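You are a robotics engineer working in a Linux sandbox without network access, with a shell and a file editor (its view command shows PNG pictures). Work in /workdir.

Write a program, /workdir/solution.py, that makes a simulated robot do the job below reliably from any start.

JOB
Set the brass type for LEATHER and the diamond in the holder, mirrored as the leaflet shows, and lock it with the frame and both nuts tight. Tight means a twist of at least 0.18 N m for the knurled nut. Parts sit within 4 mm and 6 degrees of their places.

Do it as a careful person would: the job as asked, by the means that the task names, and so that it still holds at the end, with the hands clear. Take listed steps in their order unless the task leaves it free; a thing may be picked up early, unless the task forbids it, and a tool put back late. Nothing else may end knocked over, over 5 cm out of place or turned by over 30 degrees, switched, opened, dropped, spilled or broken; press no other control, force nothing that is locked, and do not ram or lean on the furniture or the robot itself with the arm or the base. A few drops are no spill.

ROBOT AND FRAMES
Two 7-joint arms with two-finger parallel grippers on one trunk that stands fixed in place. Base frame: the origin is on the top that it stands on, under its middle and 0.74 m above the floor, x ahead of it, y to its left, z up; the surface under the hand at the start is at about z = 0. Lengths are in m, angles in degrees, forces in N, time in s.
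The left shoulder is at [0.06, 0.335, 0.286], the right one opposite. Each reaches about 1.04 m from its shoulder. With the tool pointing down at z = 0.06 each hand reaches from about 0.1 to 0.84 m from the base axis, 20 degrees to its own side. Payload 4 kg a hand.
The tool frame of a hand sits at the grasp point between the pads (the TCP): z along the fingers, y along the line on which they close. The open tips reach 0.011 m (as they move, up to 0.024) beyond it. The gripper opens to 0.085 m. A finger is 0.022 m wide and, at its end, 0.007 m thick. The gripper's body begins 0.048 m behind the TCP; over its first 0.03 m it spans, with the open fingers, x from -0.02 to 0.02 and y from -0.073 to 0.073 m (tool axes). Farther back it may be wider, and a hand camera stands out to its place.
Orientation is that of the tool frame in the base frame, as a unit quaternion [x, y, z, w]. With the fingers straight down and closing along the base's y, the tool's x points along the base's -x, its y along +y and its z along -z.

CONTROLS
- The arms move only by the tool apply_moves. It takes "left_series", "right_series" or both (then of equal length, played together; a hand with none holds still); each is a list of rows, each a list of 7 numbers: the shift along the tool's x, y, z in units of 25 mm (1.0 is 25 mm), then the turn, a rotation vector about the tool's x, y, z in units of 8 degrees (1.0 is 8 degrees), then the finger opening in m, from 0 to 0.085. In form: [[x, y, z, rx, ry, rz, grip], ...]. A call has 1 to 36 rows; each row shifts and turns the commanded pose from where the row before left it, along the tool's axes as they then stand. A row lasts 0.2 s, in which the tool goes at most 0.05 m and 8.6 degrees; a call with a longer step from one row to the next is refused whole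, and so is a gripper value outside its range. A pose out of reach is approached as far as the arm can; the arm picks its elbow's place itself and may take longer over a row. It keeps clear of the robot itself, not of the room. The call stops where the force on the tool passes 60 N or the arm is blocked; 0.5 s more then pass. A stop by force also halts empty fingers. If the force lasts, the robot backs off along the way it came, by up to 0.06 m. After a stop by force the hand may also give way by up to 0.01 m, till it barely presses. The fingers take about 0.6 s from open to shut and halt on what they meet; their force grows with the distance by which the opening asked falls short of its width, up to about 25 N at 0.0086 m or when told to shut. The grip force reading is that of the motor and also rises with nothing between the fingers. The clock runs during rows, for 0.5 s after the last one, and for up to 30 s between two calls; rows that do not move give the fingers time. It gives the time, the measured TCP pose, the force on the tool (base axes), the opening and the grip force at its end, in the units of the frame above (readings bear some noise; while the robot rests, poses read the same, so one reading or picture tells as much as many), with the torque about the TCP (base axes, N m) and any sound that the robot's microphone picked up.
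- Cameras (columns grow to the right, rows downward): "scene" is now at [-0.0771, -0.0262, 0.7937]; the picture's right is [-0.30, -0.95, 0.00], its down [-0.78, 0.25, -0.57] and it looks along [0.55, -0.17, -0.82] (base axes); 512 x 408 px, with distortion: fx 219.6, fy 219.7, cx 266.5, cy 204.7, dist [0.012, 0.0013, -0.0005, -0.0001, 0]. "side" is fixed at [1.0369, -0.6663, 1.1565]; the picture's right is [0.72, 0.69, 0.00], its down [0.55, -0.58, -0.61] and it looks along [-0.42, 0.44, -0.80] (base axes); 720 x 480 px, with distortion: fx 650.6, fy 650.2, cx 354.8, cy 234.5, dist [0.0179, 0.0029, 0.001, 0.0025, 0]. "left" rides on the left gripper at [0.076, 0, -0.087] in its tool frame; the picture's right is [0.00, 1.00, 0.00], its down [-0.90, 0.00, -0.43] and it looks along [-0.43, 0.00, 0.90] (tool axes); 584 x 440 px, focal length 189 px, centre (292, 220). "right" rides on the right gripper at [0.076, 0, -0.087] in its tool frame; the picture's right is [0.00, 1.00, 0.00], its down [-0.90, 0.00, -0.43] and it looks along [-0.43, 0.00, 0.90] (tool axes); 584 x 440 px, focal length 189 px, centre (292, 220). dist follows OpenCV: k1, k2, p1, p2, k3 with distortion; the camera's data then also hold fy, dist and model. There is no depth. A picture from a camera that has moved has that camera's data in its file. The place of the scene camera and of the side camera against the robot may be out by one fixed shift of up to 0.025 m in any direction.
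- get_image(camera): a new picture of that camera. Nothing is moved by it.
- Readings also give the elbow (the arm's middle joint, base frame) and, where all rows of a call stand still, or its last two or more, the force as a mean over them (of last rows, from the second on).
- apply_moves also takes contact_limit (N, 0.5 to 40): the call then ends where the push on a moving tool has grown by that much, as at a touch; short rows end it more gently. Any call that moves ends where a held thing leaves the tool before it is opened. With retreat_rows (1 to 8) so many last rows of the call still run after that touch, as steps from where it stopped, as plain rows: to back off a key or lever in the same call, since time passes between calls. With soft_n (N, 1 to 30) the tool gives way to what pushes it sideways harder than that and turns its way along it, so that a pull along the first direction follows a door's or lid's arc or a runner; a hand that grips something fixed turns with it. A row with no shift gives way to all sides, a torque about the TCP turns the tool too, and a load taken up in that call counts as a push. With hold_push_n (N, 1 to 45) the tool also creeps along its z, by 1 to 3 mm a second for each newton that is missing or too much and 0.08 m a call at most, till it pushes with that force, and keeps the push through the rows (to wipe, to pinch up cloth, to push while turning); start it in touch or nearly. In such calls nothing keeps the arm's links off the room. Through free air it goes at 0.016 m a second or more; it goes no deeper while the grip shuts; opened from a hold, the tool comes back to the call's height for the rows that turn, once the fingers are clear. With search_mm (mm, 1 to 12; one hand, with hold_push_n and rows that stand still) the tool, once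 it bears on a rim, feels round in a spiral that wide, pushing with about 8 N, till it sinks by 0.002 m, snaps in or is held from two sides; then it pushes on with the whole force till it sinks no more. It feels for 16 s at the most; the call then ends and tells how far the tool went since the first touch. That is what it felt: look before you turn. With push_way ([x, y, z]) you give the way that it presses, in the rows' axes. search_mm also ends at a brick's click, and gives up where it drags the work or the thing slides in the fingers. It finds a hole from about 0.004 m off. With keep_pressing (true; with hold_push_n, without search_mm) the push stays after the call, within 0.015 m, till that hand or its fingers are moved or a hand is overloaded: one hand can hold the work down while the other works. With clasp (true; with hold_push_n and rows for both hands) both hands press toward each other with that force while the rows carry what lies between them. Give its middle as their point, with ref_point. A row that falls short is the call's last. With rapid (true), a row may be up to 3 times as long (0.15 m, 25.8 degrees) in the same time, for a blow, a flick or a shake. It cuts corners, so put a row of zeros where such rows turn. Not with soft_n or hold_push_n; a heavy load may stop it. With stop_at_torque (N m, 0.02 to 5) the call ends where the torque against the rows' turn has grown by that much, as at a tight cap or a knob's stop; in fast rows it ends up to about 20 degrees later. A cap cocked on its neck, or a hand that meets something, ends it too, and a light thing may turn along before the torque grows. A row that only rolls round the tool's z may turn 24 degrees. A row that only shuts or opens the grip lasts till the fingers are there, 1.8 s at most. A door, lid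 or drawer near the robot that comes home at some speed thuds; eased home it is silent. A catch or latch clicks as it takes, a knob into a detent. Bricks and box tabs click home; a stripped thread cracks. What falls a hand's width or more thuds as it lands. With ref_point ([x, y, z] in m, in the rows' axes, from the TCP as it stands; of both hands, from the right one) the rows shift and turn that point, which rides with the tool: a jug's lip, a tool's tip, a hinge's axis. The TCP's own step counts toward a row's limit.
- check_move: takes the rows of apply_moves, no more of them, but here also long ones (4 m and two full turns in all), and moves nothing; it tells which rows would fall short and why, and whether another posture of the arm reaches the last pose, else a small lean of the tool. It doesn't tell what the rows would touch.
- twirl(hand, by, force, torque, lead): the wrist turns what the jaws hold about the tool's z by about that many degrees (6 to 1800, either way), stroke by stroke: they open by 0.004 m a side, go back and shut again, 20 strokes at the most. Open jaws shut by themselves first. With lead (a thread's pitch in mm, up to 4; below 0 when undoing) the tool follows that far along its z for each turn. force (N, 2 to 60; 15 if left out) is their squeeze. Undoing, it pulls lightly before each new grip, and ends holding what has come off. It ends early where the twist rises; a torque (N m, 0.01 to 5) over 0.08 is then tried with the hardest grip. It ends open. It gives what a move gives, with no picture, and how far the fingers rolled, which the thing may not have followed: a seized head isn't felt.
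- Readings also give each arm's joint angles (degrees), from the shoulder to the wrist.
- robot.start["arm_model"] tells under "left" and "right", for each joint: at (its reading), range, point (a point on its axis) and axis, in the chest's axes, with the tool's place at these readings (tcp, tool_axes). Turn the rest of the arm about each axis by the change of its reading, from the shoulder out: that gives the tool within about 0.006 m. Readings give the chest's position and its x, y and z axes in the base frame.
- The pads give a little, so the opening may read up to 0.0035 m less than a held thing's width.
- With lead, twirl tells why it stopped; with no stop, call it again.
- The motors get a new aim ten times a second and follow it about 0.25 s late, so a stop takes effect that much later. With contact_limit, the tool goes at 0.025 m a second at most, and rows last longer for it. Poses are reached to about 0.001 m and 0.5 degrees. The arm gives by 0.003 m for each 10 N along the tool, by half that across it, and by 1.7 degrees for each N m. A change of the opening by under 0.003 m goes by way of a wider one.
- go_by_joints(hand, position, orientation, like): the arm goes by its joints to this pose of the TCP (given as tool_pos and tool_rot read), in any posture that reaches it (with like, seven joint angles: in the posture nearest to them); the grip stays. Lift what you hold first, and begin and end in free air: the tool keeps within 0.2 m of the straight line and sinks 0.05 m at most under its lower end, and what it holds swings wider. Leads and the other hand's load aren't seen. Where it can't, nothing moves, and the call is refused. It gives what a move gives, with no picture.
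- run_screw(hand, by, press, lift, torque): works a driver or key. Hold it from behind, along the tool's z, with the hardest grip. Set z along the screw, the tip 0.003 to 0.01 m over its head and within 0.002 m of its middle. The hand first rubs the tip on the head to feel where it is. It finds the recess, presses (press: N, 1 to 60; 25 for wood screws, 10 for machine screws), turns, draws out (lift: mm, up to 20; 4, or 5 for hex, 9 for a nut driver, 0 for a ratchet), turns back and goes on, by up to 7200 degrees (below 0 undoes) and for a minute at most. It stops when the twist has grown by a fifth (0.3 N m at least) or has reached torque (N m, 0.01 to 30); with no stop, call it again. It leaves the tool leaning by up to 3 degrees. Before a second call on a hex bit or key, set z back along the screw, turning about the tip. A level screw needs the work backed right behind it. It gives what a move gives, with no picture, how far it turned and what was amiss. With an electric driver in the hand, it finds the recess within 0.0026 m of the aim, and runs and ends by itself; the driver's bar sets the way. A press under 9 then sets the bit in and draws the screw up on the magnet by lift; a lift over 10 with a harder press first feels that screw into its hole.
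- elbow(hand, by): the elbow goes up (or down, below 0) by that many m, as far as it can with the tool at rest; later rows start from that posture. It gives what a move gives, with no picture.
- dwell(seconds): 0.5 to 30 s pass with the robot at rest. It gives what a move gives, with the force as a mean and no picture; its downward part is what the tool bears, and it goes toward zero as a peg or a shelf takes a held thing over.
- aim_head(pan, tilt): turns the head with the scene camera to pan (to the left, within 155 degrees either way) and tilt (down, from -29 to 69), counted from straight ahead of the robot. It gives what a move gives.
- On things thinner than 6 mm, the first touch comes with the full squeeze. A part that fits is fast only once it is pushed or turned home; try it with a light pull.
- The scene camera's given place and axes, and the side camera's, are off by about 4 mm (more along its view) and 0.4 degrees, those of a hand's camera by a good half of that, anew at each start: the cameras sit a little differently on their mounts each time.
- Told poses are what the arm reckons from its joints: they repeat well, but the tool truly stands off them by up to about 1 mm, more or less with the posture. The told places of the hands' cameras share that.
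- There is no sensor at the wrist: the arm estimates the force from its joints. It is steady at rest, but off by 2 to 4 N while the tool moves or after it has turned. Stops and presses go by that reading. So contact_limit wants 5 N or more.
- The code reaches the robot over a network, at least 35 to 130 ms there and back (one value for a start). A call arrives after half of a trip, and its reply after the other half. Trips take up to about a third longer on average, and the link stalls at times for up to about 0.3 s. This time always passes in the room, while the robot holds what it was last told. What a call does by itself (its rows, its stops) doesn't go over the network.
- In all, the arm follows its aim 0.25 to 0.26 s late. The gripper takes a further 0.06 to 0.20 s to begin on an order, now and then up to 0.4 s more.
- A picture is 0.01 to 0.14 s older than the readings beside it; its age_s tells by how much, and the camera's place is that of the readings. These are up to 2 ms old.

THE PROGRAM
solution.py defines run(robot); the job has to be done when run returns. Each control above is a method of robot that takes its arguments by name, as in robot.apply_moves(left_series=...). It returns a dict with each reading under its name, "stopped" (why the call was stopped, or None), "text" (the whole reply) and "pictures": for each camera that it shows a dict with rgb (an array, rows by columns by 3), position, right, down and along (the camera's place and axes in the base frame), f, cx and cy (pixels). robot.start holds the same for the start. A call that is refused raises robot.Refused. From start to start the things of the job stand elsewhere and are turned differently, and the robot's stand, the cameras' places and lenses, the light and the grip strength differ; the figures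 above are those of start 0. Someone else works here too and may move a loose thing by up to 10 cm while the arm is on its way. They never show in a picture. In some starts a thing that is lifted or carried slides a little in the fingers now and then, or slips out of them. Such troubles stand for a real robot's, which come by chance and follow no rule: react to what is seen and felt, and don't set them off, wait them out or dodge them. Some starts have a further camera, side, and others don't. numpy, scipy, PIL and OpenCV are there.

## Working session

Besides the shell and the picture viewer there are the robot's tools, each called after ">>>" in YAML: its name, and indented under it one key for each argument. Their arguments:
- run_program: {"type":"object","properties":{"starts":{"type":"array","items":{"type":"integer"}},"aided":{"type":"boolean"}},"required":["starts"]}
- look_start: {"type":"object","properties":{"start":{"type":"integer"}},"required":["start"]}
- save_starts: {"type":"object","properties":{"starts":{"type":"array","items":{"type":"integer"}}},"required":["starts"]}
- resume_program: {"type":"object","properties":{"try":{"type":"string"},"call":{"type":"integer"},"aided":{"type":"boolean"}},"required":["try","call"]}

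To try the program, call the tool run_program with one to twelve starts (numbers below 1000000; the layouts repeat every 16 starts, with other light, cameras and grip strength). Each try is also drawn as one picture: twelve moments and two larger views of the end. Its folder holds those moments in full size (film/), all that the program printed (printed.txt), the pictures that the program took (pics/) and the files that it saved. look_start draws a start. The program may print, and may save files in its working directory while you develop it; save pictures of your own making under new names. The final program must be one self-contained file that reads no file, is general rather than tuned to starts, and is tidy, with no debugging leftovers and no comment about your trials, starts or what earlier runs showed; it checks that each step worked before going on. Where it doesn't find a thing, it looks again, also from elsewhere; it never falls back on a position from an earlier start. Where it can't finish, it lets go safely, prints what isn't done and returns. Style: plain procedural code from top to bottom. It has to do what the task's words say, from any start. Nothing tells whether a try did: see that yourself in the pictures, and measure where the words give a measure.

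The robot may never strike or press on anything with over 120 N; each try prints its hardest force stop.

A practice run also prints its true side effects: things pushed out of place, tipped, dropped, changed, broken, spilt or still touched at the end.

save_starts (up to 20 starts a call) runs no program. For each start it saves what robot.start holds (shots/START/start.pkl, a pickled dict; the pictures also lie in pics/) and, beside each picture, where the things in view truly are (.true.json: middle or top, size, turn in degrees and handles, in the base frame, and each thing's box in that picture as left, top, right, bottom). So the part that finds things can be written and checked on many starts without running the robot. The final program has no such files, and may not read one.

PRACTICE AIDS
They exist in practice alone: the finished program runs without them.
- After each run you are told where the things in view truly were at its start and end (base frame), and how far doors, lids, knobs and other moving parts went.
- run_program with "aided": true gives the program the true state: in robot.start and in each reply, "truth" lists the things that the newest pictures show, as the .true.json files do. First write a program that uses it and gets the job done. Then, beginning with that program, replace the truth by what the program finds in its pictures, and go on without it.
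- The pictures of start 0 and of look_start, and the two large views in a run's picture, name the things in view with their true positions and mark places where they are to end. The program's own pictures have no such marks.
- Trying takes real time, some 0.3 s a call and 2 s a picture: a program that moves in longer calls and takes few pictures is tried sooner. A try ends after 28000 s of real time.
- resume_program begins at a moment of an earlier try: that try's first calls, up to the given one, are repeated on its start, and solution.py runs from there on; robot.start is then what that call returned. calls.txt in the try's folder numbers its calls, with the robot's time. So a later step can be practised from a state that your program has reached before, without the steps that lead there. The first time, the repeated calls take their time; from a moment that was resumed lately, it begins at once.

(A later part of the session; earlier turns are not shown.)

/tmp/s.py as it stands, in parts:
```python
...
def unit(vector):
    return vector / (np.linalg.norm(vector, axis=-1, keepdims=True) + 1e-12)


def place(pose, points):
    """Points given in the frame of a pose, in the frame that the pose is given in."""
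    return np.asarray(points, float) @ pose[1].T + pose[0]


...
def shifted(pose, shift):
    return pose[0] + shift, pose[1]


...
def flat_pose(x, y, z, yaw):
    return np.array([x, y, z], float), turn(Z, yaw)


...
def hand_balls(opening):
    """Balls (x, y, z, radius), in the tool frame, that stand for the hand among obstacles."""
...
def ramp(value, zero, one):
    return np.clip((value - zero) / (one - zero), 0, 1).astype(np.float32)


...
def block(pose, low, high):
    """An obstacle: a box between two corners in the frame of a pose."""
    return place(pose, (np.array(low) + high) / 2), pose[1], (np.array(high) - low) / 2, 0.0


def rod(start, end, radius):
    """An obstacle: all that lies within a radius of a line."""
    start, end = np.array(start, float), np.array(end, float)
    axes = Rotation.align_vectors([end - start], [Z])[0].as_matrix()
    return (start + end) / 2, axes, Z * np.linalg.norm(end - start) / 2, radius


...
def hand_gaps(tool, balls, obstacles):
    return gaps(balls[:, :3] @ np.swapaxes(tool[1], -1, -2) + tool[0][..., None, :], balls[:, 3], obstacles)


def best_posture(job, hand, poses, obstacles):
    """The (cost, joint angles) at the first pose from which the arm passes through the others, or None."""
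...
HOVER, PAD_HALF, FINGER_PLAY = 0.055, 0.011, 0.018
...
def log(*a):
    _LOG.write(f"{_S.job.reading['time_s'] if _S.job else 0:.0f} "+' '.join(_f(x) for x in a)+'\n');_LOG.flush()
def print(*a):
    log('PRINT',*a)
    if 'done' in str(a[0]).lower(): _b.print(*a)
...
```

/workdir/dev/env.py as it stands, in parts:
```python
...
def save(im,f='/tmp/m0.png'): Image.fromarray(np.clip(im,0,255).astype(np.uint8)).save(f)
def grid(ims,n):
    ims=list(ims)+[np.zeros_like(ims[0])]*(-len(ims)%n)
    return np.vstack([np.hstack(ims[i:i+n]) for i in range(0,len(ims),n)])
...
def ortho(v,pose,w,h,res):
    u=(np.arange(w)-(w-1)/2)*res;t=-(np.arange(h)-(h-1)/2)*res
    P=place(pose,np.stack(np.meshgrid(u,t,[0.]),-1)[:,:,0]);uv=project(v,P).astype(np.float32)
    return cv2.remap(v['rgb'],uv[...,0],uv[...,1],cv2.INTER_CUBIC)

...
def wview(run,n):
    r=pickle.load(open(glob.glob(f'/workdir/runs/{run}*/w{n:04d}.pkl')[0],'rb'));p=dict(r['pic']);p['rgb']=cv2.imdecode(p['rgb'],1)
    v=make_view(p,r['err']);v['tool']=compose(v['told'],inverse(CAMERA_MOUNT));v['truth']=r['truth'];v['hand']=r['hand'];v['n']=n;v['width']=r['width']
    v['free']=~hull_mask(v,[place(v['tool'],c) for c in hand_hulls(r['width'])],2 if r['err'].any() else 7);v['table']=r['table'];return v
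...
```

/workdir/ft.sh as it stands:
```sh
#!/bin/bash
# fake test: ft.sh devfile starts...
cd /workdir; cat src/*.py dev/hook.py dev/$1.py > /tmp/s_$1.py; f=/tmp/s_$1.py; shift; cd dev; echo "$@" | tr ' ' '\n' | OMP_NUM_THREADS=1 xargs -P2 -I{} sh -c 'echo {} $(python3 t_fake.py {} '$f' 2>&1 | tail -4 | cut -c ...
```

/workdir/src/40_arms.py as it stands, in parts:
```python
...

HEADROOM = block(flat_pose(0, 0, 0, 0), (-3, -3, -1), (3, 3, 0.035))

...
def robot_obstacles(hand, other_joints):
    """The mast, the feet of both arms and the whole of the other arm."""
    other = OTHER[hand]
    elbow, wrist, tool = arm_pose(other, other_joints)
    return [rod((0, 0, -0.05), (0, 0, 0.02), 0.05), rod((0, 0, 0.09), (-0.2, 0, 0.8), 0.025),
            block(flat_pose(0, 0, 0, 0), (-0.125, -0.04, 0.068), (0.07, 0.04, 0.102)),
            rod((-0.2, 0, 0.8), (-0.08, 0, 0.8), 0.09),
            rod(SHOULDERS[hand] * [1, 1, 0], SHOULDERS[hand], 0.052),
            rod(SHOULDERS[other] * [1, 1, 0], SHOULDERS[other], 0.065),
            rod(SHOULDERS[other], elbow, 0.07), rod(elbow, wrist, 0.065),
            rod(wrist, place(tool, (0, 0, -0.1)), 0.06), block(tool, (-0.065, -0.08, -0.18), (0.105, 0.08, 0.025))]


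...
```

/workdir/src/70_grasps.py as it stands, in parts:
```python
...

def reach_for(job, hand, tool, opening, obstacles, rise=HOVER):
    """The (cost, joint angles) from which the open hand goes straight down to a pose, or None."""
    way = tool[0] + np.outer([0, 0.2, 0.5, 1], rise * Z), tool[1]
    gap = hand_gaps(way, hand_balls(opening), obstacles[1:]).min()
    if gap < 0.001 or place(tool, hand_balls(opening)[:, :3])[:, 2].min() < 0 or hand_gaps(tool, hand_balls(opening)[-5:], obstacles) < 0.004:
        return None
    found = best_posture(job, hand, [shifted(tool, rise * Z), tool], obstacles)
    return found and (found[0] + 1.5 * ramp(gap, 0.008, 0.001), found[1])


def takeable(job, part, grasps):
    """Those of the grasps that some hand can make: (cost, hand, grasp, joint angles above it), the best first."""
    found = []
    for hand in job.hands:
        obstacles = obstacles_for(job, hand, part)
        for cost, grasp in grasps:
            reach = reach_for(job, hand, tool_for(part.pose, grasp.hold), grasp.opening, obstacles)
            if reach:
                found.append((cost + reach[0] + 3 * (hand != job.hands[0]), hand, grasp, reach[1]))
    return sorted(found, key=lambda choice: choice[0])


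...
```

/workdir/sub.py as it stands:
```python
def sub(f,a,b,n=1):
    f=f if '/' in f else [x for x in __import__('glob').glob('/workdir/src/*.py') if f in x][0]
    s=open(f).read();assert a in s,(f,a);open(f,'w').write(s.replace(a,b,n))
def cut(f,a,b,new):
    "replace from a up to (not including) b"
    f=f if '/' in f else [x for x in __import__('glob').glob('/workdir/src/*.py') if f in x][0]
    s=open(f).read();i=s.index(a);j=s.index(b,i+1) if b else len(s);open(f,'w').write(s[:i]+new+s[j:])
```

View /tmp/m0.png

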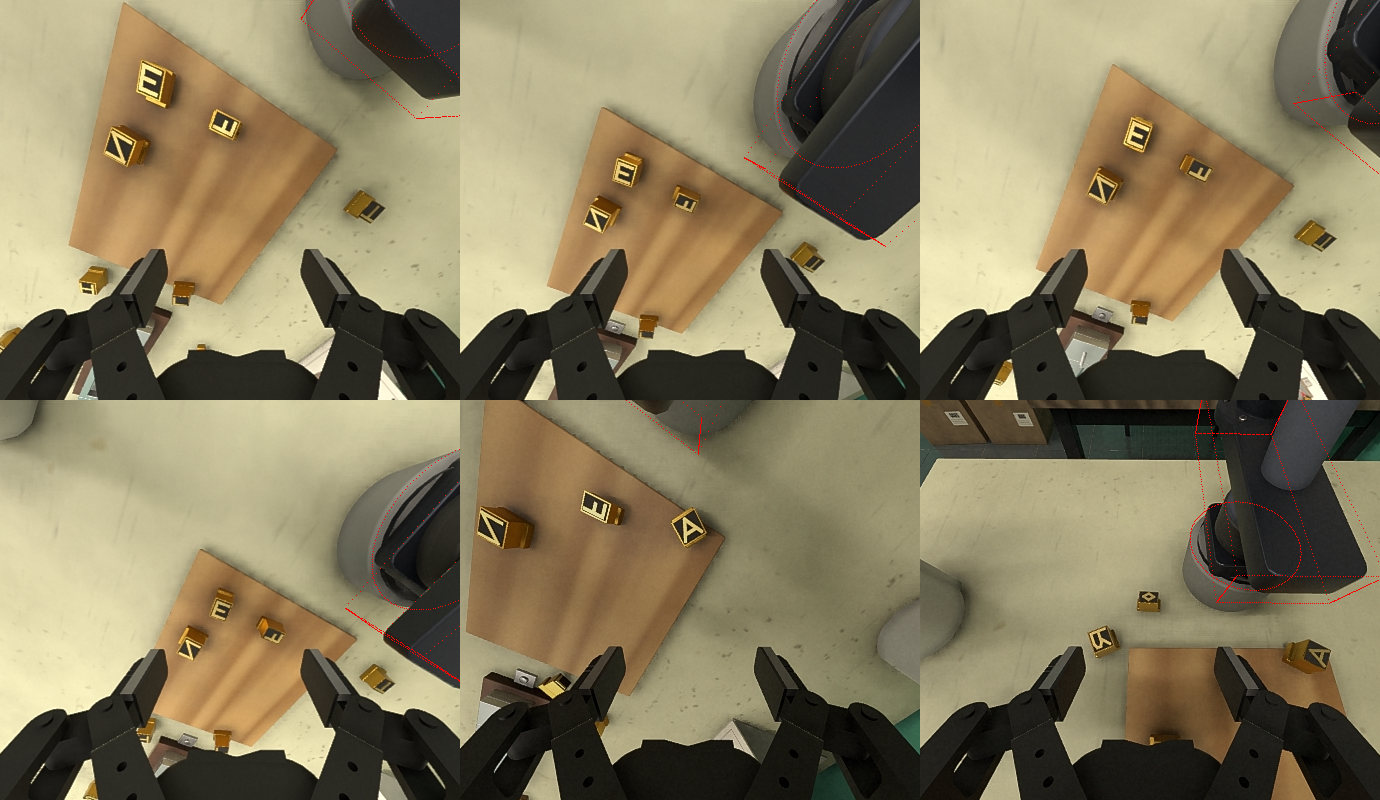

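```bash
cd /workdir && cat dev/_t.py; cat dev/e6.py dev/e8.py dev/e9.py dev/e13.py; cat dev/fake.py dev/t_fake.py
```

```text
from env import *
V=[wview('016_start17',n) for n in (73,75,77,79)]+[wview('016_start21',int(l.split('(')[1].split()[0])) for l in open('../runs/016_start21/log.txt') if 'recognise' in l and ('(D ' in l[:60] or '(A ' in l[:60])]
ims=[]
for v in V:
    pts=np.array([p for c in [corners((-0.125,0.07),(-0.04,0.04),(0.068,0.102))] for i,a in enumerate(c) for b in c[i+1:] if (a!=b).sum()==1 for p in np.linspace(a,b,60)])
    ims.append(dots(v,project(v,np.vstack([pts,turn(Z,np.arange(0,360,2))@(0.05,0,0.05)])),1)[:400,60:520])
save(grid(ims,3))
def in_hand(view,part,hold):
    pose=compose(view['tool'],hold);patch=cut_out(view,pose[0]);A=view['tool'][1].T
    axes=np.zeros((4,6));axes[:3,:3]=A;axes[3,3:]=A[1]
    pose=fit_looks([patch],part.kind,pose,axes,rounds=6)
    return compose(inverse(view['tool']),pose),badness([patch],part.kind,pose)
def pick(job,part,tag):
    for attempt in range(3):
        cost,H,g,q=takeable(job,part,setting_grasps(part))[0]
        go(job,H,q);set_grip(job,H,g.opening)
        v=look(job,H,tag+'_hover')
        t=min([t for t in v['truth'] if kind_of(t['name'])==part.kind],key=lambda t:np.linalg.norm(t['centre']-part.pose[0]))
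        if np.linalg.norm(t['centre']-part.pose[0])<0.004: break
        part.pose=flat_pose(*t['centre'],t['yaw']);part.floor=t['foot_top_z'][0];log('moved')
    T=job.aim[H];glide(job,H,shifted(T,-0.06*T[1][:,0]));v2=look(job,H,tag+'_top')
    old=part.pose;part.pose=fit_looks([cut_out(v,old[0]),cut_out(v2,old[0])],part.kind,old,SLIDING[:2] if part.kind=='nut' else SLIDING,rounds=6);log(tag,'seen',rel(old,part.pose),'hold',rel(flat_pose(0,0,0,0),g.hold))
    T=tool_for(part.pose,g.hold);glide(job,H,shifted(T,0.04*Z));glide(job,H,shifted(T,0.02*Z));glide(job,H,T,step=0.005,contact_limit=8);show(job,H,'at')
    set_grip(job,H,0);show(job,H,'shut');part.held=True
    v=look(job,H,tag+'_shut',g.width);h0=compose(inverse(v['tool']),part.pose);h,b=in_hand(v,part,g.hold);log('hold by pre-fit',rel(g.hold,h0),'seen',rel(g.hold,h),b)
    glide(job,H,shifted(T,0.07*Z));v=look(job,H,tag+'_lifted',g.width);h,b=in_hand(v,part,g.hold);log('lifted',rel(g.hold,h),b)
    return H,g
def run(robot):
    job=setup(robot);calibrate(job,'left');calibrate(job,'right')
    for i,(kind,seat) in enumerate(seats()[:8]):
        part=[p for p in job.parts if p.kind==kind and not p.set][0];tag=f'{kind}{i}'
        H,g=pick(job,part,tag)
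        goal=compose(job.holder,seat);T=tool_for(goal,g.hold)
        q=best_posture(job,H,[shifted(T,HOVER*Z),T],obstacles_for(job,H))[1];travel(job,H,q)
        back=-0.003*job.holder[1][:,0]
        glide(job,H,shifted(T,back+0.03*Z));v=look(job,H,tag+'_high',g.width);h,b=in_hand(v,part,g.hold);log('high',rel(g.hold,h),b)
        glide(job,H,shifted(T,back+0.010*Z),step=0.005,contact_limit=6);glide(job,H,shifted(T,0.010*Z),step=0.003,contact_limit=6);show(job,H,'over')
        v=look(job,H,tag+'_over',g.width);h,b=in_hand(v,part,g.hold)
        v['free']&=~hull_mask(v,[place(compose(v['tool'],h),OUTLINES[kind])]+[place(p.pose,OUTLINES[p.kind]) for p in job.parts if p.set],2)
        hs,share=fit_edges([v],job.holder,HOLDER_EDGES,ON_THE_LEVEL);log('over',rel(g.hold,h),b,'holder',rel(job.holder,hs),share,'part in holder',rel(compose(hs,seat),compose(v['tool'],h)))
        dy=local(goal,compose(hs,seat)[0])[1]-local(g.hold,h[0])[1]
        T=shifted(T,dy*job.holder[1][:,1])
        ok=glide(job,H,shifted(T,-0.003*Z),step=0.002,contact_limit=6);show(job,H,f'down dy {dy*1000:.2f}');log('depth',(tool_pose(job,H)[0]-T[0])*1000)
        v=look(job,H,tag+'_in',g.width)
        set_grip(job,H,g.width+0.008);glide(job,H,shifted(T,HOVER*Z));part.held=False;part.set=True;part.pose=goal
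        v=look(job,H,tag+'_after');log('truth',[(t['centre'],t['yaw'],t['tilt']) for t in v['truth'] if abs(t['centre'][1]+.042)<.01 and abs(t['centre'][0]-.5)<.08][-1:])
    log('end',job.reading['time_s'])
def ftruth(job,H,name):
    v=look(job,H,name);return [(t['centre'],t['yaw'],t['tilt']) for t in v['truth'] if 'locking' in t['name']]
def run(robot):
    job=resume(robot);part=job.parts[-1]
    cost,H,g,q=takeable(job,part,setting_grasps(part))[0]
    go(job,H,q);set_grip(job,H,g.opening)
    v=look(job,H,'f_hover');old=part.pose;p=search_edges(v,old,FRAME_EDGES,6);p,share=fit_edges([v],p,FRAME_EDGES,ON_THE_LEVEL);log('frame',rel(old,p),share)
    part.pose=p;T=tool_for(p,g.hold);glide(job,H,shifted(T,0.02*Z));glide(job,H,T,step=0.005,contact_limit=8);show(job,H,'at')
    set_grip(job,H,0);show(job,H,'shut');part.held=True
    glide(job,H,shifted(T,0.06*Z),step=0.01);h=g.hold
    job.load[H]=np.c_[place(h,np.outer(np.linspace(-.105,.105,9),X)),[0.026]*9]
    seat=flat_pose(0,0,0.0335,180);T=tool_for(compose(job.holder,seat),h);b=best_posture(job,H,[shifted(T,0.07*Z),T],obstacles_for(job,H))
    log(travel(job,H,b[1]));log(ftruth(job,H,'f_high'))
    for k,(dx,dy,dyaw) in enumerate([(0,0,0),(1.5,0,0),(0,1.5,0),(-1.5,0,0),(0,0,0.8),(2,-2,1)]):
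        T=tool_for(compose(job.holder,changed(seat,ON_THE_LEVEL,(dx,dy,dyaw))),h);log('---',dx,dy,dyaw)
        glide(job,H,shifted(T,0.024*Z),step=0.01);log(ftruth(job,H,f'f_over{k}'))
        glide(job,H,shifted(T,0.003*Z),step=0.002,contact_limit=6);show(job,H,'down');d=(tool_pose(job,H)[0]-T[0])*1000;log('depth',d,ftruth(job,H,f'f_down{k}'))
        if d[2]>6:
            r=robot.apply_moves(**{H+'_series':[[0,0,0,0,0,0,0]]*2},hold_push_n=10,search_mm=4,push_way=(-job.aim[H][1][2]).tolist());take_reading(job,H,r,None)
            log([l for l in r['text'].split('\n') if not l.startswith(('left','right','chest','head','time'))][:3])
            show(job,H,'search');d=(tool_pose(job,H)[0]-T[0])*1000;log('depth',d,ftruth(job,H,f'f_search{k}'))
        A=job.aim[H];glide(job,H,(np.r_[A[0][:2],T[0][2]+0.026],A[1]),step=0.004);show(job,H,'up')
def ntruth(job,H,name,w=None):
    v=look(job,H,name,w);return v,[(t['name'][:5],t['centre'],t['yaw'],t['tilt']) for t in v['truth'] if ('nut' in t['name'] or 'locking' in t['name']) and np.linalg.norm(t['centre'][:2]-job.aim[H][0][:2])<0.12]
def txt(r): return [l for l in r['text'].split('\n') if not l.startswith(('left','right','chest','head','time'))][:4]
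def run(robot):
    job=resume(robot,True);job.grip['left']=0
    set_grip(job,'left',0.056);glide(job,'left',shifted(job.aim['left'],0.08*Z));log(ntruth(job,'left','f_after')[1])
    part=[p for p in job.parts if p.kind=='nut'][0]
    cost,H,g,q=takeable(job,part,setting_grasps(part))[0];log(H,cost,rel(flat_pose(0,0,0,0),g.hold))
    go(job,H,q);set_grip(job,H,g.opening)
    v=look(job,H,'n_hover');T=job.aim[H];glide(job,H,shifted(T,-0.06*T[1][:,0]));v2=look(job,H,'n_top')
    old=part.pose;part.pose=fit_looks([cut_out(v,old[0]),cut_out(v2,old[0])],part.kind,old,SLIDING[:2],rounds=6);log('seen',rel(old,part.pose))
    T=tool_for(part.pose,g.hold);glide(job,H,shifted(T,0.04*Z));glide(job,H,shifted(T,0.02*Z));glide(job,H,T,step=0.005,contact_limit=8);show(job,H,'at')
    set_grip(job,H,0);show(job,H,'shut');part.held=True;log(ntruth(job,H,'n_shut')[1])
    glide(job,H,shifted(T,0.08*Z));log(ntruth(job,H,'n_lift')[1])
    goal=compose(job.holder,flat_pose(0.1055,0,0.0475,0));opts=[]
    for yaw in range(0,360,30):
        T=tool_for(compose(goal,flat_pose(0,0,0,yaw)),g.hold);b=best_posture(job,H,[shifted(T,HOVER*Z),T],obstacles_for(job,H))
        if b: opts.append((b[0]+abs(b[1][6])/20,b[1],T))
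    _,q,T=min(opts,key=lambda o:o[0]);log(q,travel(job,H,q));log(ntruth(job,H,'n_high')[1])
    glide(job,H,shifted(T,0.020*Z),step=0.01);log(ntruth(job,H,'n_over')[1]);show(job,H,'over')
    glide(job,H,shifted(T,0.004*Z),step=0.002,contact_limit=6);show(job,H,'down');log('depth',(tool_pose(job,H)[0]-T[0])*1000,ntruth(job,H,'n_down')[1])
    for k,by in enumerate((360,720,720,1800)):
        r=robot.twirl(hand=H,by=by,lead=1.0,torque=0.25);take_reading(job,H,r,None);log(txt(r));show(job,H,f'twirl {by}');log('depth',(tool_pose(job,H)[0]-T[0])*1000,joints_of(job,H),ntruth(job,H,f'n_tw{k}')[1])
def run(robot):
    job=start_job(robot);find_room(job);job.holder_for={h:job.holder for h in HANDS}
    globals()['top_view']=lambda *a:(np.zeros(1),0)
    T=[t for t in robot.start['truth'] if kind_of(t['name']) in OUTLINES];o=[]
    for t in T:
        k=kind_of(t['name']);R=turn(Z,t['yaw'])@(np.eye(3) if t['tilt']<5 else turn(X,180) if t['tilt']>170 else turn(Y,90))
        z=t['centre'][2];fl=.009 if z>.015 else 0;p=(np.r_[t['centre'][:2],fl-(OUTLINES[k]@R[2]).min() if k!='frame' else .0235],R)
        job.parts.append(new_part(k,p,fl,0))
    for h in HANDS: park(job,h)
    for kind,seat in seats():
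        for part in [p for p in job.parts if p.kind==kind and not p.set][:1]:
            s=kind+':'
            for i in range(4):
                w=plan(job,part,seat)
                if w is None: s+='NONE'+_f(mm(part.pose[0]).round());break
                tool=tool_for(part.pose,w.grasp.hold);lean=np.degrees(np.arcsin(tool[1][2,0]));s+=w.hand[0]+(f'{lean:.0f}' if abs(lean)>1 else '')
                set_grip(job,w.hand,w.grasp.opening)
                if not go(job,w.hand,w.start): s+='NOGO'
                if not travel(job,w.hand,w.end): s+='NOTRAVEL'
                part.pose=w.goal;part.floor=0
                if w.to_seat: part.set=True;break
                s+='>'
            o.append(s)
    _b.print(*o)
from env import *
from show_truth import truth
class Fake:
    class Refused(Exception): pass
    def __init__(s,n):
        s.start=pickle.load(open(f'/workdir/shots/{n}/start.pkl','rb'));s.start['truth']=list(truth(n).values())
        s.q={h:np.array(s.start[h+'_joint angles'],float) for h in HANDS};s.w={h:.085 for h in HANDS};s.t=0;s.pose={h:arm_pose(h,s.q[h])[2] for h in HANDS}
    def r(s):
        d=dict(stopped=None,text='',time_s=round(s.t,1),pictures={})
        for h in HANDS:
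            p=s.pose[h]
            d.update({h+'_tool_pos':p[0],h+'_tool_rot':Rotation.from_matrix(p[1]).as_quat(),h+'_joint angles':s.q[h].round(1),h+'_width':s.w[h],h+'_wrist_force':[0,0,0],h+'_wrist_torque':[0,0,0],h+'_finger_force':0})
        return d
    def go_by_joints(s,hand,position,orientation,like):
        s.t+=0.8+np.abs(s.q[hand]-like).max()/20;s.q[hand]=np.array(like);s.pose[hand]=arm_pose(hand,s.q[hand])[2];return s.r()
    def apply_moves(s,**k):
        for h in HANDS:
            for row in k.get(h+'_series',[]):
                s.pose[h]=compose(s.pose[h],(np.array(row[:3])*.025,Rotation.from_rotvec(np.array(row[3:6])*8,degrees=True).as_matrix()));s.w[h]=row[6];s.t+=.2
                J,u=postures(h,s.pose[h]);s.q[h]=J[np.abs(J-s.q[h]).sum(1).argmin()]
        s.t+=.5;return s.r()
    def dwell(s,seconds): return s.r()
    def get_image(s,camera): return dict(pictures={})
import os,sys;os.makedirs('/tmp/fk',exist_ok=True)
src=open(sys.argv[2] if len(sys.argv)>2 else '/workdir/solution.py').read()
from fake import Fake,time
os.chdir('/tmp/fk');G={};exec(compile(src,'solution.py','exec'),G)
t=time.time();G['run'](Fake(int(sys.argv[1])));print('cpu',time.time()-t)
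```

```bash
cd /workdir && ./py <<'E'
V=[wview('016_start17',n) for n in (75,79)]+[wview('016_start21',int(l.split('(')[1].split()[0])) for l in open('../runs/016_start21/log.txt') if 'recognise' in l and ('(D ' in l[:60] or '(A ' in l[:60])][-1:]
ims=[]
for z in (0.085,0.1):
  for v in V:
    im=ortho(v,flat_pose(0.02,0,z,0),400,400,0.0005)*1.6
    for k in range(0,400,40): im[k,::4]=(255,0,0);im[::4,k]=(255,0,0)
    im[200,::2]=(0,255,0);im[::2,160]=(0,255,0)
    ims.append(im)
save(grid(ims,3))
print([mm for mm in [v['pose'][0] for v in V]])
E
```

```text
[array([ 0.072, -0.075,  0.184]), array([ 0.067, -0.13 ,  0.185]), array([ 0.126, -0.086,  0.189])]
```

View /tmp/m0.png

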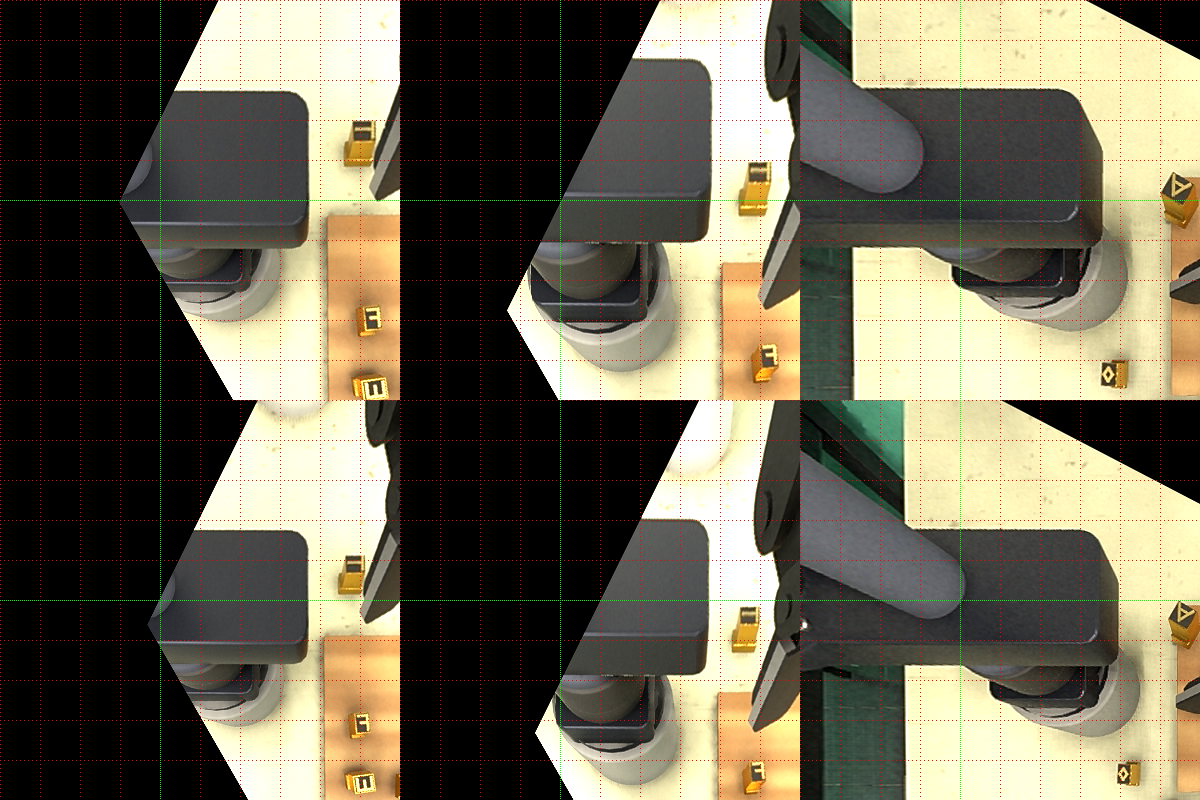

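```bash
cd /workdir && python3 - <<'E'
from sub import *
sub('40_arms','''    return [rod((0, 0, -0.05), (0, 0, 0.02), 0.05), rod((0, 0, 0.09), (-0.2, 0, 0.8), 0.025),
            block(flat_pose(0, 0, 0, 0), (-0.125, -0.04, 0.068), (0.07, 0.04, 0.102)),
''','''    return [rod((0, 0, -0.05), (0, 0, 0.02), 0.048), rod((0, 0, 0.09), (-0.2, 0, 0.8), 0.025),
            block(BASE, (-0.037, -0.037, 0), (0.037, 0.037, 0.085)), block(BASE, (-0.125, -0.027, 0.08), (0.075, 0.027, 0.11)),
''')
sub('40_arms','HEADROOM = block(flat_pose(0, 0, 0, 0), ','BASE = flat_pose(0, 0, 0, 0)\nHEADROOM = block(BASE, ')
cut('70_grasps','def reach_for','def takeable','''def above(tool, distance=HOVER):
    """A tool's pose drawn back from a grasp, halfway between upward and backward."""
    return shifted(tool, distance * unit(Z - tool[1][:, 2]))


def reach_for(job, hand, tool, opening, obstacles):
    """The (cost, joint angles) from which the open hand goes straight to a grasp, or None."""
    balls, way = hand_balls(opening), np.array([above(tool, share * HOVER)[0] for share in (0, 0.2, 0.5, 1)])
    gap = hand_gaps((way, tool[1]), balls, obstacles[1:]).min()
    if gap < 0.001 or place(tool, balls[:, :3])[:, 2].min() < 0 or hand_gaps(tool, balls[-5:], obstacles) < 0.004:
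        return None
    found = best_posture(job, hand, [above(tool), tool], obstacles)
    return found and (found[0] + 1.5 * ramp(gap, 0.008, 0.001), found[1])


''')
E
./ft.sh e13 2 3 5 6 8 15
```

```text
3 L:l E:r A:l T:r H:r E:r R:r D:l frame:l35 nut:l nut:r cpu 1.208167552947998
2 L:l E:r A:r T:l H:r E:r R:r30>r D:r frame:l42 nut:r nut:r cpu 1.8164763450622559
6 L:r E:l A:r T:l H:r E:r R:r D:l frame:r nut:r nut:r cpu 1.6307389736175537
5 L:r-26>r E:r A:r-15>r T:r H:r E:r50>r R:l D:l-15>r frame:r-15 nut:r nut:r40>r cpu 4.949100971221924
8 L:l15>r E:r A:r50>r T:r H:l E:r R:r D:l frame:r nut:r nut:r cpu 2.5142416954040527
15 L:r E:r-25>r A:r T:r H:l E:r>r R:r D:r frame:r nut:r15>r nut:r cpu 4.173851728439331
```

```bash
cd /workdir && for r in 013 014 015; do echo == $r; cut -c1-260 runs/$r*/log.txt | tail -32; done; cat dev/e10.py
```

```text
== 013
[('locki', [0.501, -0.043, 0.035], -180.0, 0)]
left 4.17513592689369 [   0.     -0.     23.47 -173.87  -46.59   -0.  ]
seen [ 1.14 -0.46  0.    0.    0.    0.  ]
at t 323.0 pos [666.1  57.2  34.9] err [-0.  -0.3 -0.1] [-0.1 -0.1 -0.2] F [-1.1, -0.9, 1.5] T [-0.02, -0.1, -0.12] w 0.044 0.1 stop None
shut t 324.1 pos [665.8  57.5  35.8] err [-0.3 -0.   0.8] [-0.1 -0.1 -0.2] F [1.3, -2.0, 0.9] T [0.14, 0.28, -0.04] w 0.0257 24.1 stop None
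[('knurl', [0.666, 0.057, 0.012], 111.0, 1)]
[('knurl', [0.666, 0.057, 0.09], 111.0, 0)]
[34.6372 58.1558  0.     45.1151 -0.     76.7291 -4.6672] True
[('locki', [0.501, -0.043, 0.035], -180.0, 0), ('knurl', [0.605, -0.042, 0.102], 51.0, 0)]
[('locki', [0.501, -0.043, 0.035], -180.0, 0), ('knurl', [0.605, -0.042, 0.067], 51.0, 0)]
over t 331.9 pos [605.6 -42.3  91.3] err [-0.2 -0.3  0.3] [ 0.2 -0.1 -0. ] F [0.0, 0.9, -0.5] T [-0.23, 0.09, 0.08] w 0.0257 24.7 stop None
down t 334.3 pos [605.4 -42.1  78.8] err [-0.4 -0.1  3.8] [ 0.2 -0.1  0.1] F [-1.0, -0.2, 4.4] T [0.21, 0.22, -0.27] w 0.0257 24.7 stop None
depth [-0.4    -0.0552  7.8303] [('locki', [0.501, -0.043, 0.035], -180.0, 0), ('knurl', [0.605, -0.042, 0.055], 49.0, 0)]
['fingers rolled: 360.0', 'strokes: 3']
twirl 360 t 356.7 pos [604.5 -41.7  78.3] err [0. 0. 0.] [0. 0. 0.] F [-0.1, 1.0, 3.3] T [0.12, 0.08, -0.31] w 0.0384 0.1 stop None
depth [-1.3     0.3448  7.3303] [ 22.   64.3 -35.9  49.9  33.3  73.5 159.7] [('locki', [0.501, -0.043, 0.035], -180.0, 0), ('knurl', [0.605, -0.042, 0.054], 48.0, 0)]
['fingers rolled: 720.0', 'strokes: 5']
twirl 720 t 415.0 pos [605.2 -41.9  76.5] err [0. 0. 0.] [0. 0. 0.] F [1.5, -0.1, 4.4] T [0.39, 0.35, -0.3] w 0.0387 0.1 stop None
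depth [-0.6     0.1448  5.5303] [ 22.3  64.6 -35.5  49.1  33.   74.  159.7] [('locki', [0.501, -0.043, 0.035], -180.0, 0), ('knurl', [0.605, -0.042, 0.052], 47.0, 0)]
['fingers rolled: 720.0', 'strokes: 5']
twirl 720 t 473.7 pos [604.9 -41.6  74.8] err [0. 0. 0.] [0. 0. 0.] F [0.7, -0.1, 3.3] T [0.39, 0.1, -0.27] w 0.0384 0.1 stop None
depth [-0.9     0.4448  3.8303] [ 22.1  64.5 -35.7  50.   33.4  73.2 159.4] [('locki', [0.501, -0.043, 0.035], -180.0, 0), ('knurl', [0.605, -0.042, 0.05], 46.0, 0)]
['fingers rolled: 373.0', 'strokes: 5', 'stopped: the twist at the wrist rose to the torque asked for']
twirl 1800 t 521.9 pos [604.7 -41.7  73.1] err [0. 0. 0.] [0. 0. 0.] F [1.3, -1.0, -1.2] T [0.09, 0.17, -0.12] w 0.0384 0.1 stop the twist at the wrist rose to the torque asked for
depth [-1.1     0.3448  2.1303] [32.8 59.9 -3.7 51.7  3.5 67.9  9.1] [('locki', [0.501, -0.043, 0.035], -180.0, 0), ('knurl', [0.605, -0.042, 0.048], 30.0, 0)]
== 014
['stopped', 'text', 'time_s', 'left_tool_pos', 'left_tool_rot', 'left_wrist_force', 'left_mean force', 'left_wrist_torque', 'left_width', 'left_finger_force', 'left_joint angles', 'left_elbow', 'right_tool_pos', 'right_tool_rot', 'right_wrist_force', 'right_me
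0.18 ['fingers rolled: 2.0', 'strokes: 2', 'stopped: the twist at the wrist rose to the torque asked for'] 533.6 ['stopped', 'text', 'time_s', 'chest position', 'chest axes', 'head pan, tilt', 'fingers rolled', 'strokes', 'truth', 'pictures']
[('locki', [0.501, -0.043, 0.035], -180.0, 0), ('knurl', [0.605, -0.042, 0.048], 28.0, 0)]
0.25 ['fingers rolled: 90.0', 'strokes: 2'] 542.7 
[('locki', [0.501, -0.043, 0.035], -180.0, 0), ('knurl', [0.605, -0.042, 0.048], 28.0, 0)]
0.3 ['fingers rolled: 90.0', 'strokes: 3'] 566.1 
[('locki', [0.501, -0.043, 0.035], -180.0, 0), ('knurl', [0.605, -0.042, 0.048], 27.0, 0)]
0.4 ['fingers rolled: 90.0', 'strokes: 2'] 580.8 
[('locki', [0.501, -0.043, 0.035], -180.0, 0), ('knurl', [0.605, -0.042, 0.048], 26.0, 0)]
0.5 ['fingers rolled: 90.0', 'strokes: 2'] 603.3 
[('locki', [0.501, -0.043, 0.035], -180.0, 0), ('knurl', [0.605, -0.042, 0.048], 26.0, 0)]
0.7 ['fingers rolled: 90.0', 'strokes: 2'] 617.3 
[('locki', [0.501, -0.043, 0.035], -180.0, 0), ('knurl', [0.605, -0.042, 0.048], 25.0, 0)]
1.0 ['fingers rolled: 90.0', 'strokes: 2'] 638.0 
[('locki', [0.501, -0.043, 0.035], -180.0, 0), ('knurl', [0.605, -0.042, 0.048], 25.0, 0)]
1.5 ['fingers rolled: 90.0', 'strokes: 2'] 652.0 
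[('locki', [0.501, -0.043, 0.035], -180.0, 0), ('knurl', [0.605, -0.042, 0.048], 25.0, 0)]
== 015
open back [(np.float64(5.4), -0.16), (np.float64(2.1), -0.07), (np.float64(-1.5), -0.06)] 0.0387 0.0 [('knurl', [0.605, -0.042, 0.048], 30.0, 0)]
open fwd [(np.float64(0.1), -0.06), (np.float64(1.8), -0.16), (np.float64(3.8), -0.11), (np.float64(5.5), -0.13), (np.float64(7.3), -0.13)] 0.0387 0.0 [('knurl', [0.605, -0.042, 0.048], 30.0, 0)]
shut [(np.float64(7.3), -0.23)] 0.0251 25.1 [('knurl', [0.605, -0.042, 0.048], 30.0, 0)]
shut fwd [(np.float64(7.9), -0.07), (np.float64(8.4), -0.11), (np.float64(9.2), 0.04), (np.float64(9.6), 0.05), (np.float64(10.2), 0.06), (np.float64(10.8), 0.02)] 0.0251 25.2 [('knurl', [0.605, -0.042, 0.048], 29.0, 0)]
shut fwd [(np.float64(12.1), 0.06), (np.float64(13.4), 0.09), (np.float64(14.9), 0.09), (np.float64(16.3), 0.01), (np.float64(17.5), 0.14), (np.float64(19.1), 0.0)] 0.0257 24.9 [('knurl', [0.605, -0.042, 0.048], 28.0, 0)]
shut fwd [(np.float64(24.4), 0.12), (np.float64(30.2), 0.0), (np.float64(35.4), -0.07), (np.float64(40.4), 0.18)] 0.0251 24.8 [('knurl', [0.605, -0.042, 0.048], 28.0, 0)]
open [(np.float64(40.9), -0.22)] 0.0387 0.0 [('knurl', [0.605, -0.042, 0.048], 28.0, 0)]
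open fwd [(np.float64(42.6), -0.15), (np.float64(44.3), -0.13), (np.float64(46.2), -0.26)] 0.0387 0.0 [('knurl', [0.605, -0.042, 0.048], 28.0, 0)]
shut [(np.float64(46.1), -0.17)] 0.0257 25.1 [('knurl', [0.605, -0.042, 0.048], 28.0, 0)]
0.15 0.19999999999999574 stopped in row 2 (left hand): the torque grew by the amount asked; the commanded pose is now the measured one [-0.1, 0.08, -0.04]
open [(np.float64(46.3), 0.05)] 0.0381 0.1 [('knurl', [0.605, -0.042, 0.048], 28.0, 0)]
back [(np.float64(39.0), 0.05), (np.float64(31.8), 0.11)] 0.0381 0.1 [('knurl', [0.605, -0.042, 0.048], 28.0, 0)]
fwd [(np.float64(33.4), -0.01), (np.float64(35.4), 0.0)] 0.0381 0.1 [('knurl', [0.605, -0.042, 0.048], 28.0, 0)]
shut [(np.float64(35.4), -0.02)] 0.0251 25.0 [('knurl', [0.605, -0.042, 0.048], 28.0, 0)]
0.2 2.0 stopped in row 4 (left hand): the torque grew by the amount asked; the commanded pose is now the measured one [-0.11, 0.58, 0.07]
open [(np.float64(37.3), 0.07)] 0.0384 0.1 [('knurl', [0.605, -0.042, 0.048], 28.0, 0)]
back [(np.float64(29.8), 0.01), (np.float64(22.8), 0.15)] 0.0384 0.1 [('knurl', [0.605, -0.042, 0.048], 28.0, 0)]
fwd [(np.float64(24.4), 0.0), (np.float64(26.1), 0.1)] 0.0384 0.1 [('knurl', [0.605, -0.042, 0.048], 28.0, 0)]
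shut [(np.float64(26.1), 0.13)] 0.026 24.7 [('knurl', [0.605, -0.042, 0.048], 28.0, 0)]
0.25 17.6 None [-0.03, 0.08, 0.0]
open [(np.float64(44.2), -0.28)] 0.0381 0.2 [('knurl', [0.605, -0.042, 0.048], 27.0, 0)]
back [(np.float64(37.0), -0.13), (np.float64(30.0), -0.05)] 0.0381 0.1 [('knurl', [0.605, -0.042, 0.048], 27.0, 0)]
fwd [(np.float64(31.7), -0.06), (np.float64(33.5), 0.03)] 0.0381 0.0 [('knurl', [0.605, -0.042, 0.048], 27.0, 0)]
shut [(np.float64(33.5), 0.07)] 0.0257 25.1 [('knurl', [0.605, -0.042, 0.048], 27.0, 0)]
0.3 17.6 None [-0.02, -0.12, 0.03]
open [(np.float64(51.6), -0.12)] 0.0381 0.1 [('knurl', [0.605, -0.042, 0.048], 26.0, 0)]
back [(np.float64(44.4), -0.14), (np.float64(37.3), -0.09)] 0.0381 0.1 [('knurl', [0.605, -0.042, 0.048], 26.0, 0)]
fwd [(np.float64(38.9), -0.15), (np.float64(40.6), -0.06)] 0.0381 0.1 [('knurl', [0.605, -0.042, 0.048], 26.0, 0)]
def run(robot):
    job=resume(robot,True);H='left'
    def step(deg,n,tag,**o):
        out=[]
        for i in range(n):
            r=robot.apply_moves(**{H+'_series':[[0,0,0,0,0,deg/8,job.grip[H]]]},**o);job.reading=r
            out.append((joints_of(job,H)[6],r[H+'_wrist_torque'][2])+((r['stopped'][:30],) if r['stopped'] else ()))
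        job.aim[H]=tool_pose(job,H)
        log(tag,out,job.reading[H+'_width'],job.reading[H+'_finger_force'],ntruth(job,H,'n')[1][1:])
    step(-4,3,'open back');step(2,5,'open fwd')
    job.grip[H]=0;step(0,1,'shut')
    step(0.7,6,'shut fwd');step(1.5,6,'shut fwd');step(6,4,'shut fwd')
    job.grip[H]=0.038;step(0,1,'open');step(2,3,'open fwd')
    for tq in (0.15,0.2,0.25,0.3):
        job.grip[H]=0;step(0,1,'shut');a=joints_of(job,H)[6]
        r=robot.apply_moves(**{H+'_series':[[0,0,0,0,0,1/8,0]]*20},stop_at_torque=tq);job.reading=r;log(tq,joints_of(job,H)[6]-a,r['stopped'],r[H+'_wrist_torque'])
        job.grip[H]=0.038;step(0,1,'open');step(-8,2,'back');step(2,2,'fwd')
```

```bash
cd /workdir && ls src runs | head -60 && grep -n "def above" -A4 src/70_grasps.py && grep -n "BASE" src/40_arms.py
```

```text
runs:
002_start10
003_start0
004_start0
005_start0
006_start0
006_start13
006_start14
006_start3
007_start0
007_start13
009_start0
010_start0
011_start0
012_start0
013_start0
014_start0
015_start0
016_start17
016_start20
016_start21
016_start22
016_start23
016_start25
016_start26
016_start27

src:
10_head.py
20_model.py
25_hand.py
30_pictures.py
40_arms.py
45_moves.py
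50_edges.py
55_brass.py
60_room.py
65_looking.py
70_grasps.py
90_main.py
80:def above(tool, distance=HOVER):
81-    """A tool's pose drawn back from a grasp, halfway between upward and backward."""
82-    return shifted(tool, distance * unit(Z - tool[1][:, 2]))
83-
84-
64:BASE = flat_pose(0, 0, 0, 0)
65:HEADROOM = block(BASE, (-3, -3, -1), (3, 3, 0.035))
83:            block(BASE, (-0.037, -0.037, 0), (0.037, 0.037, 0.085)), block(BASE, (-0.125, -0.027, 0.08), (0.075, 0.027, 0.11)),
```

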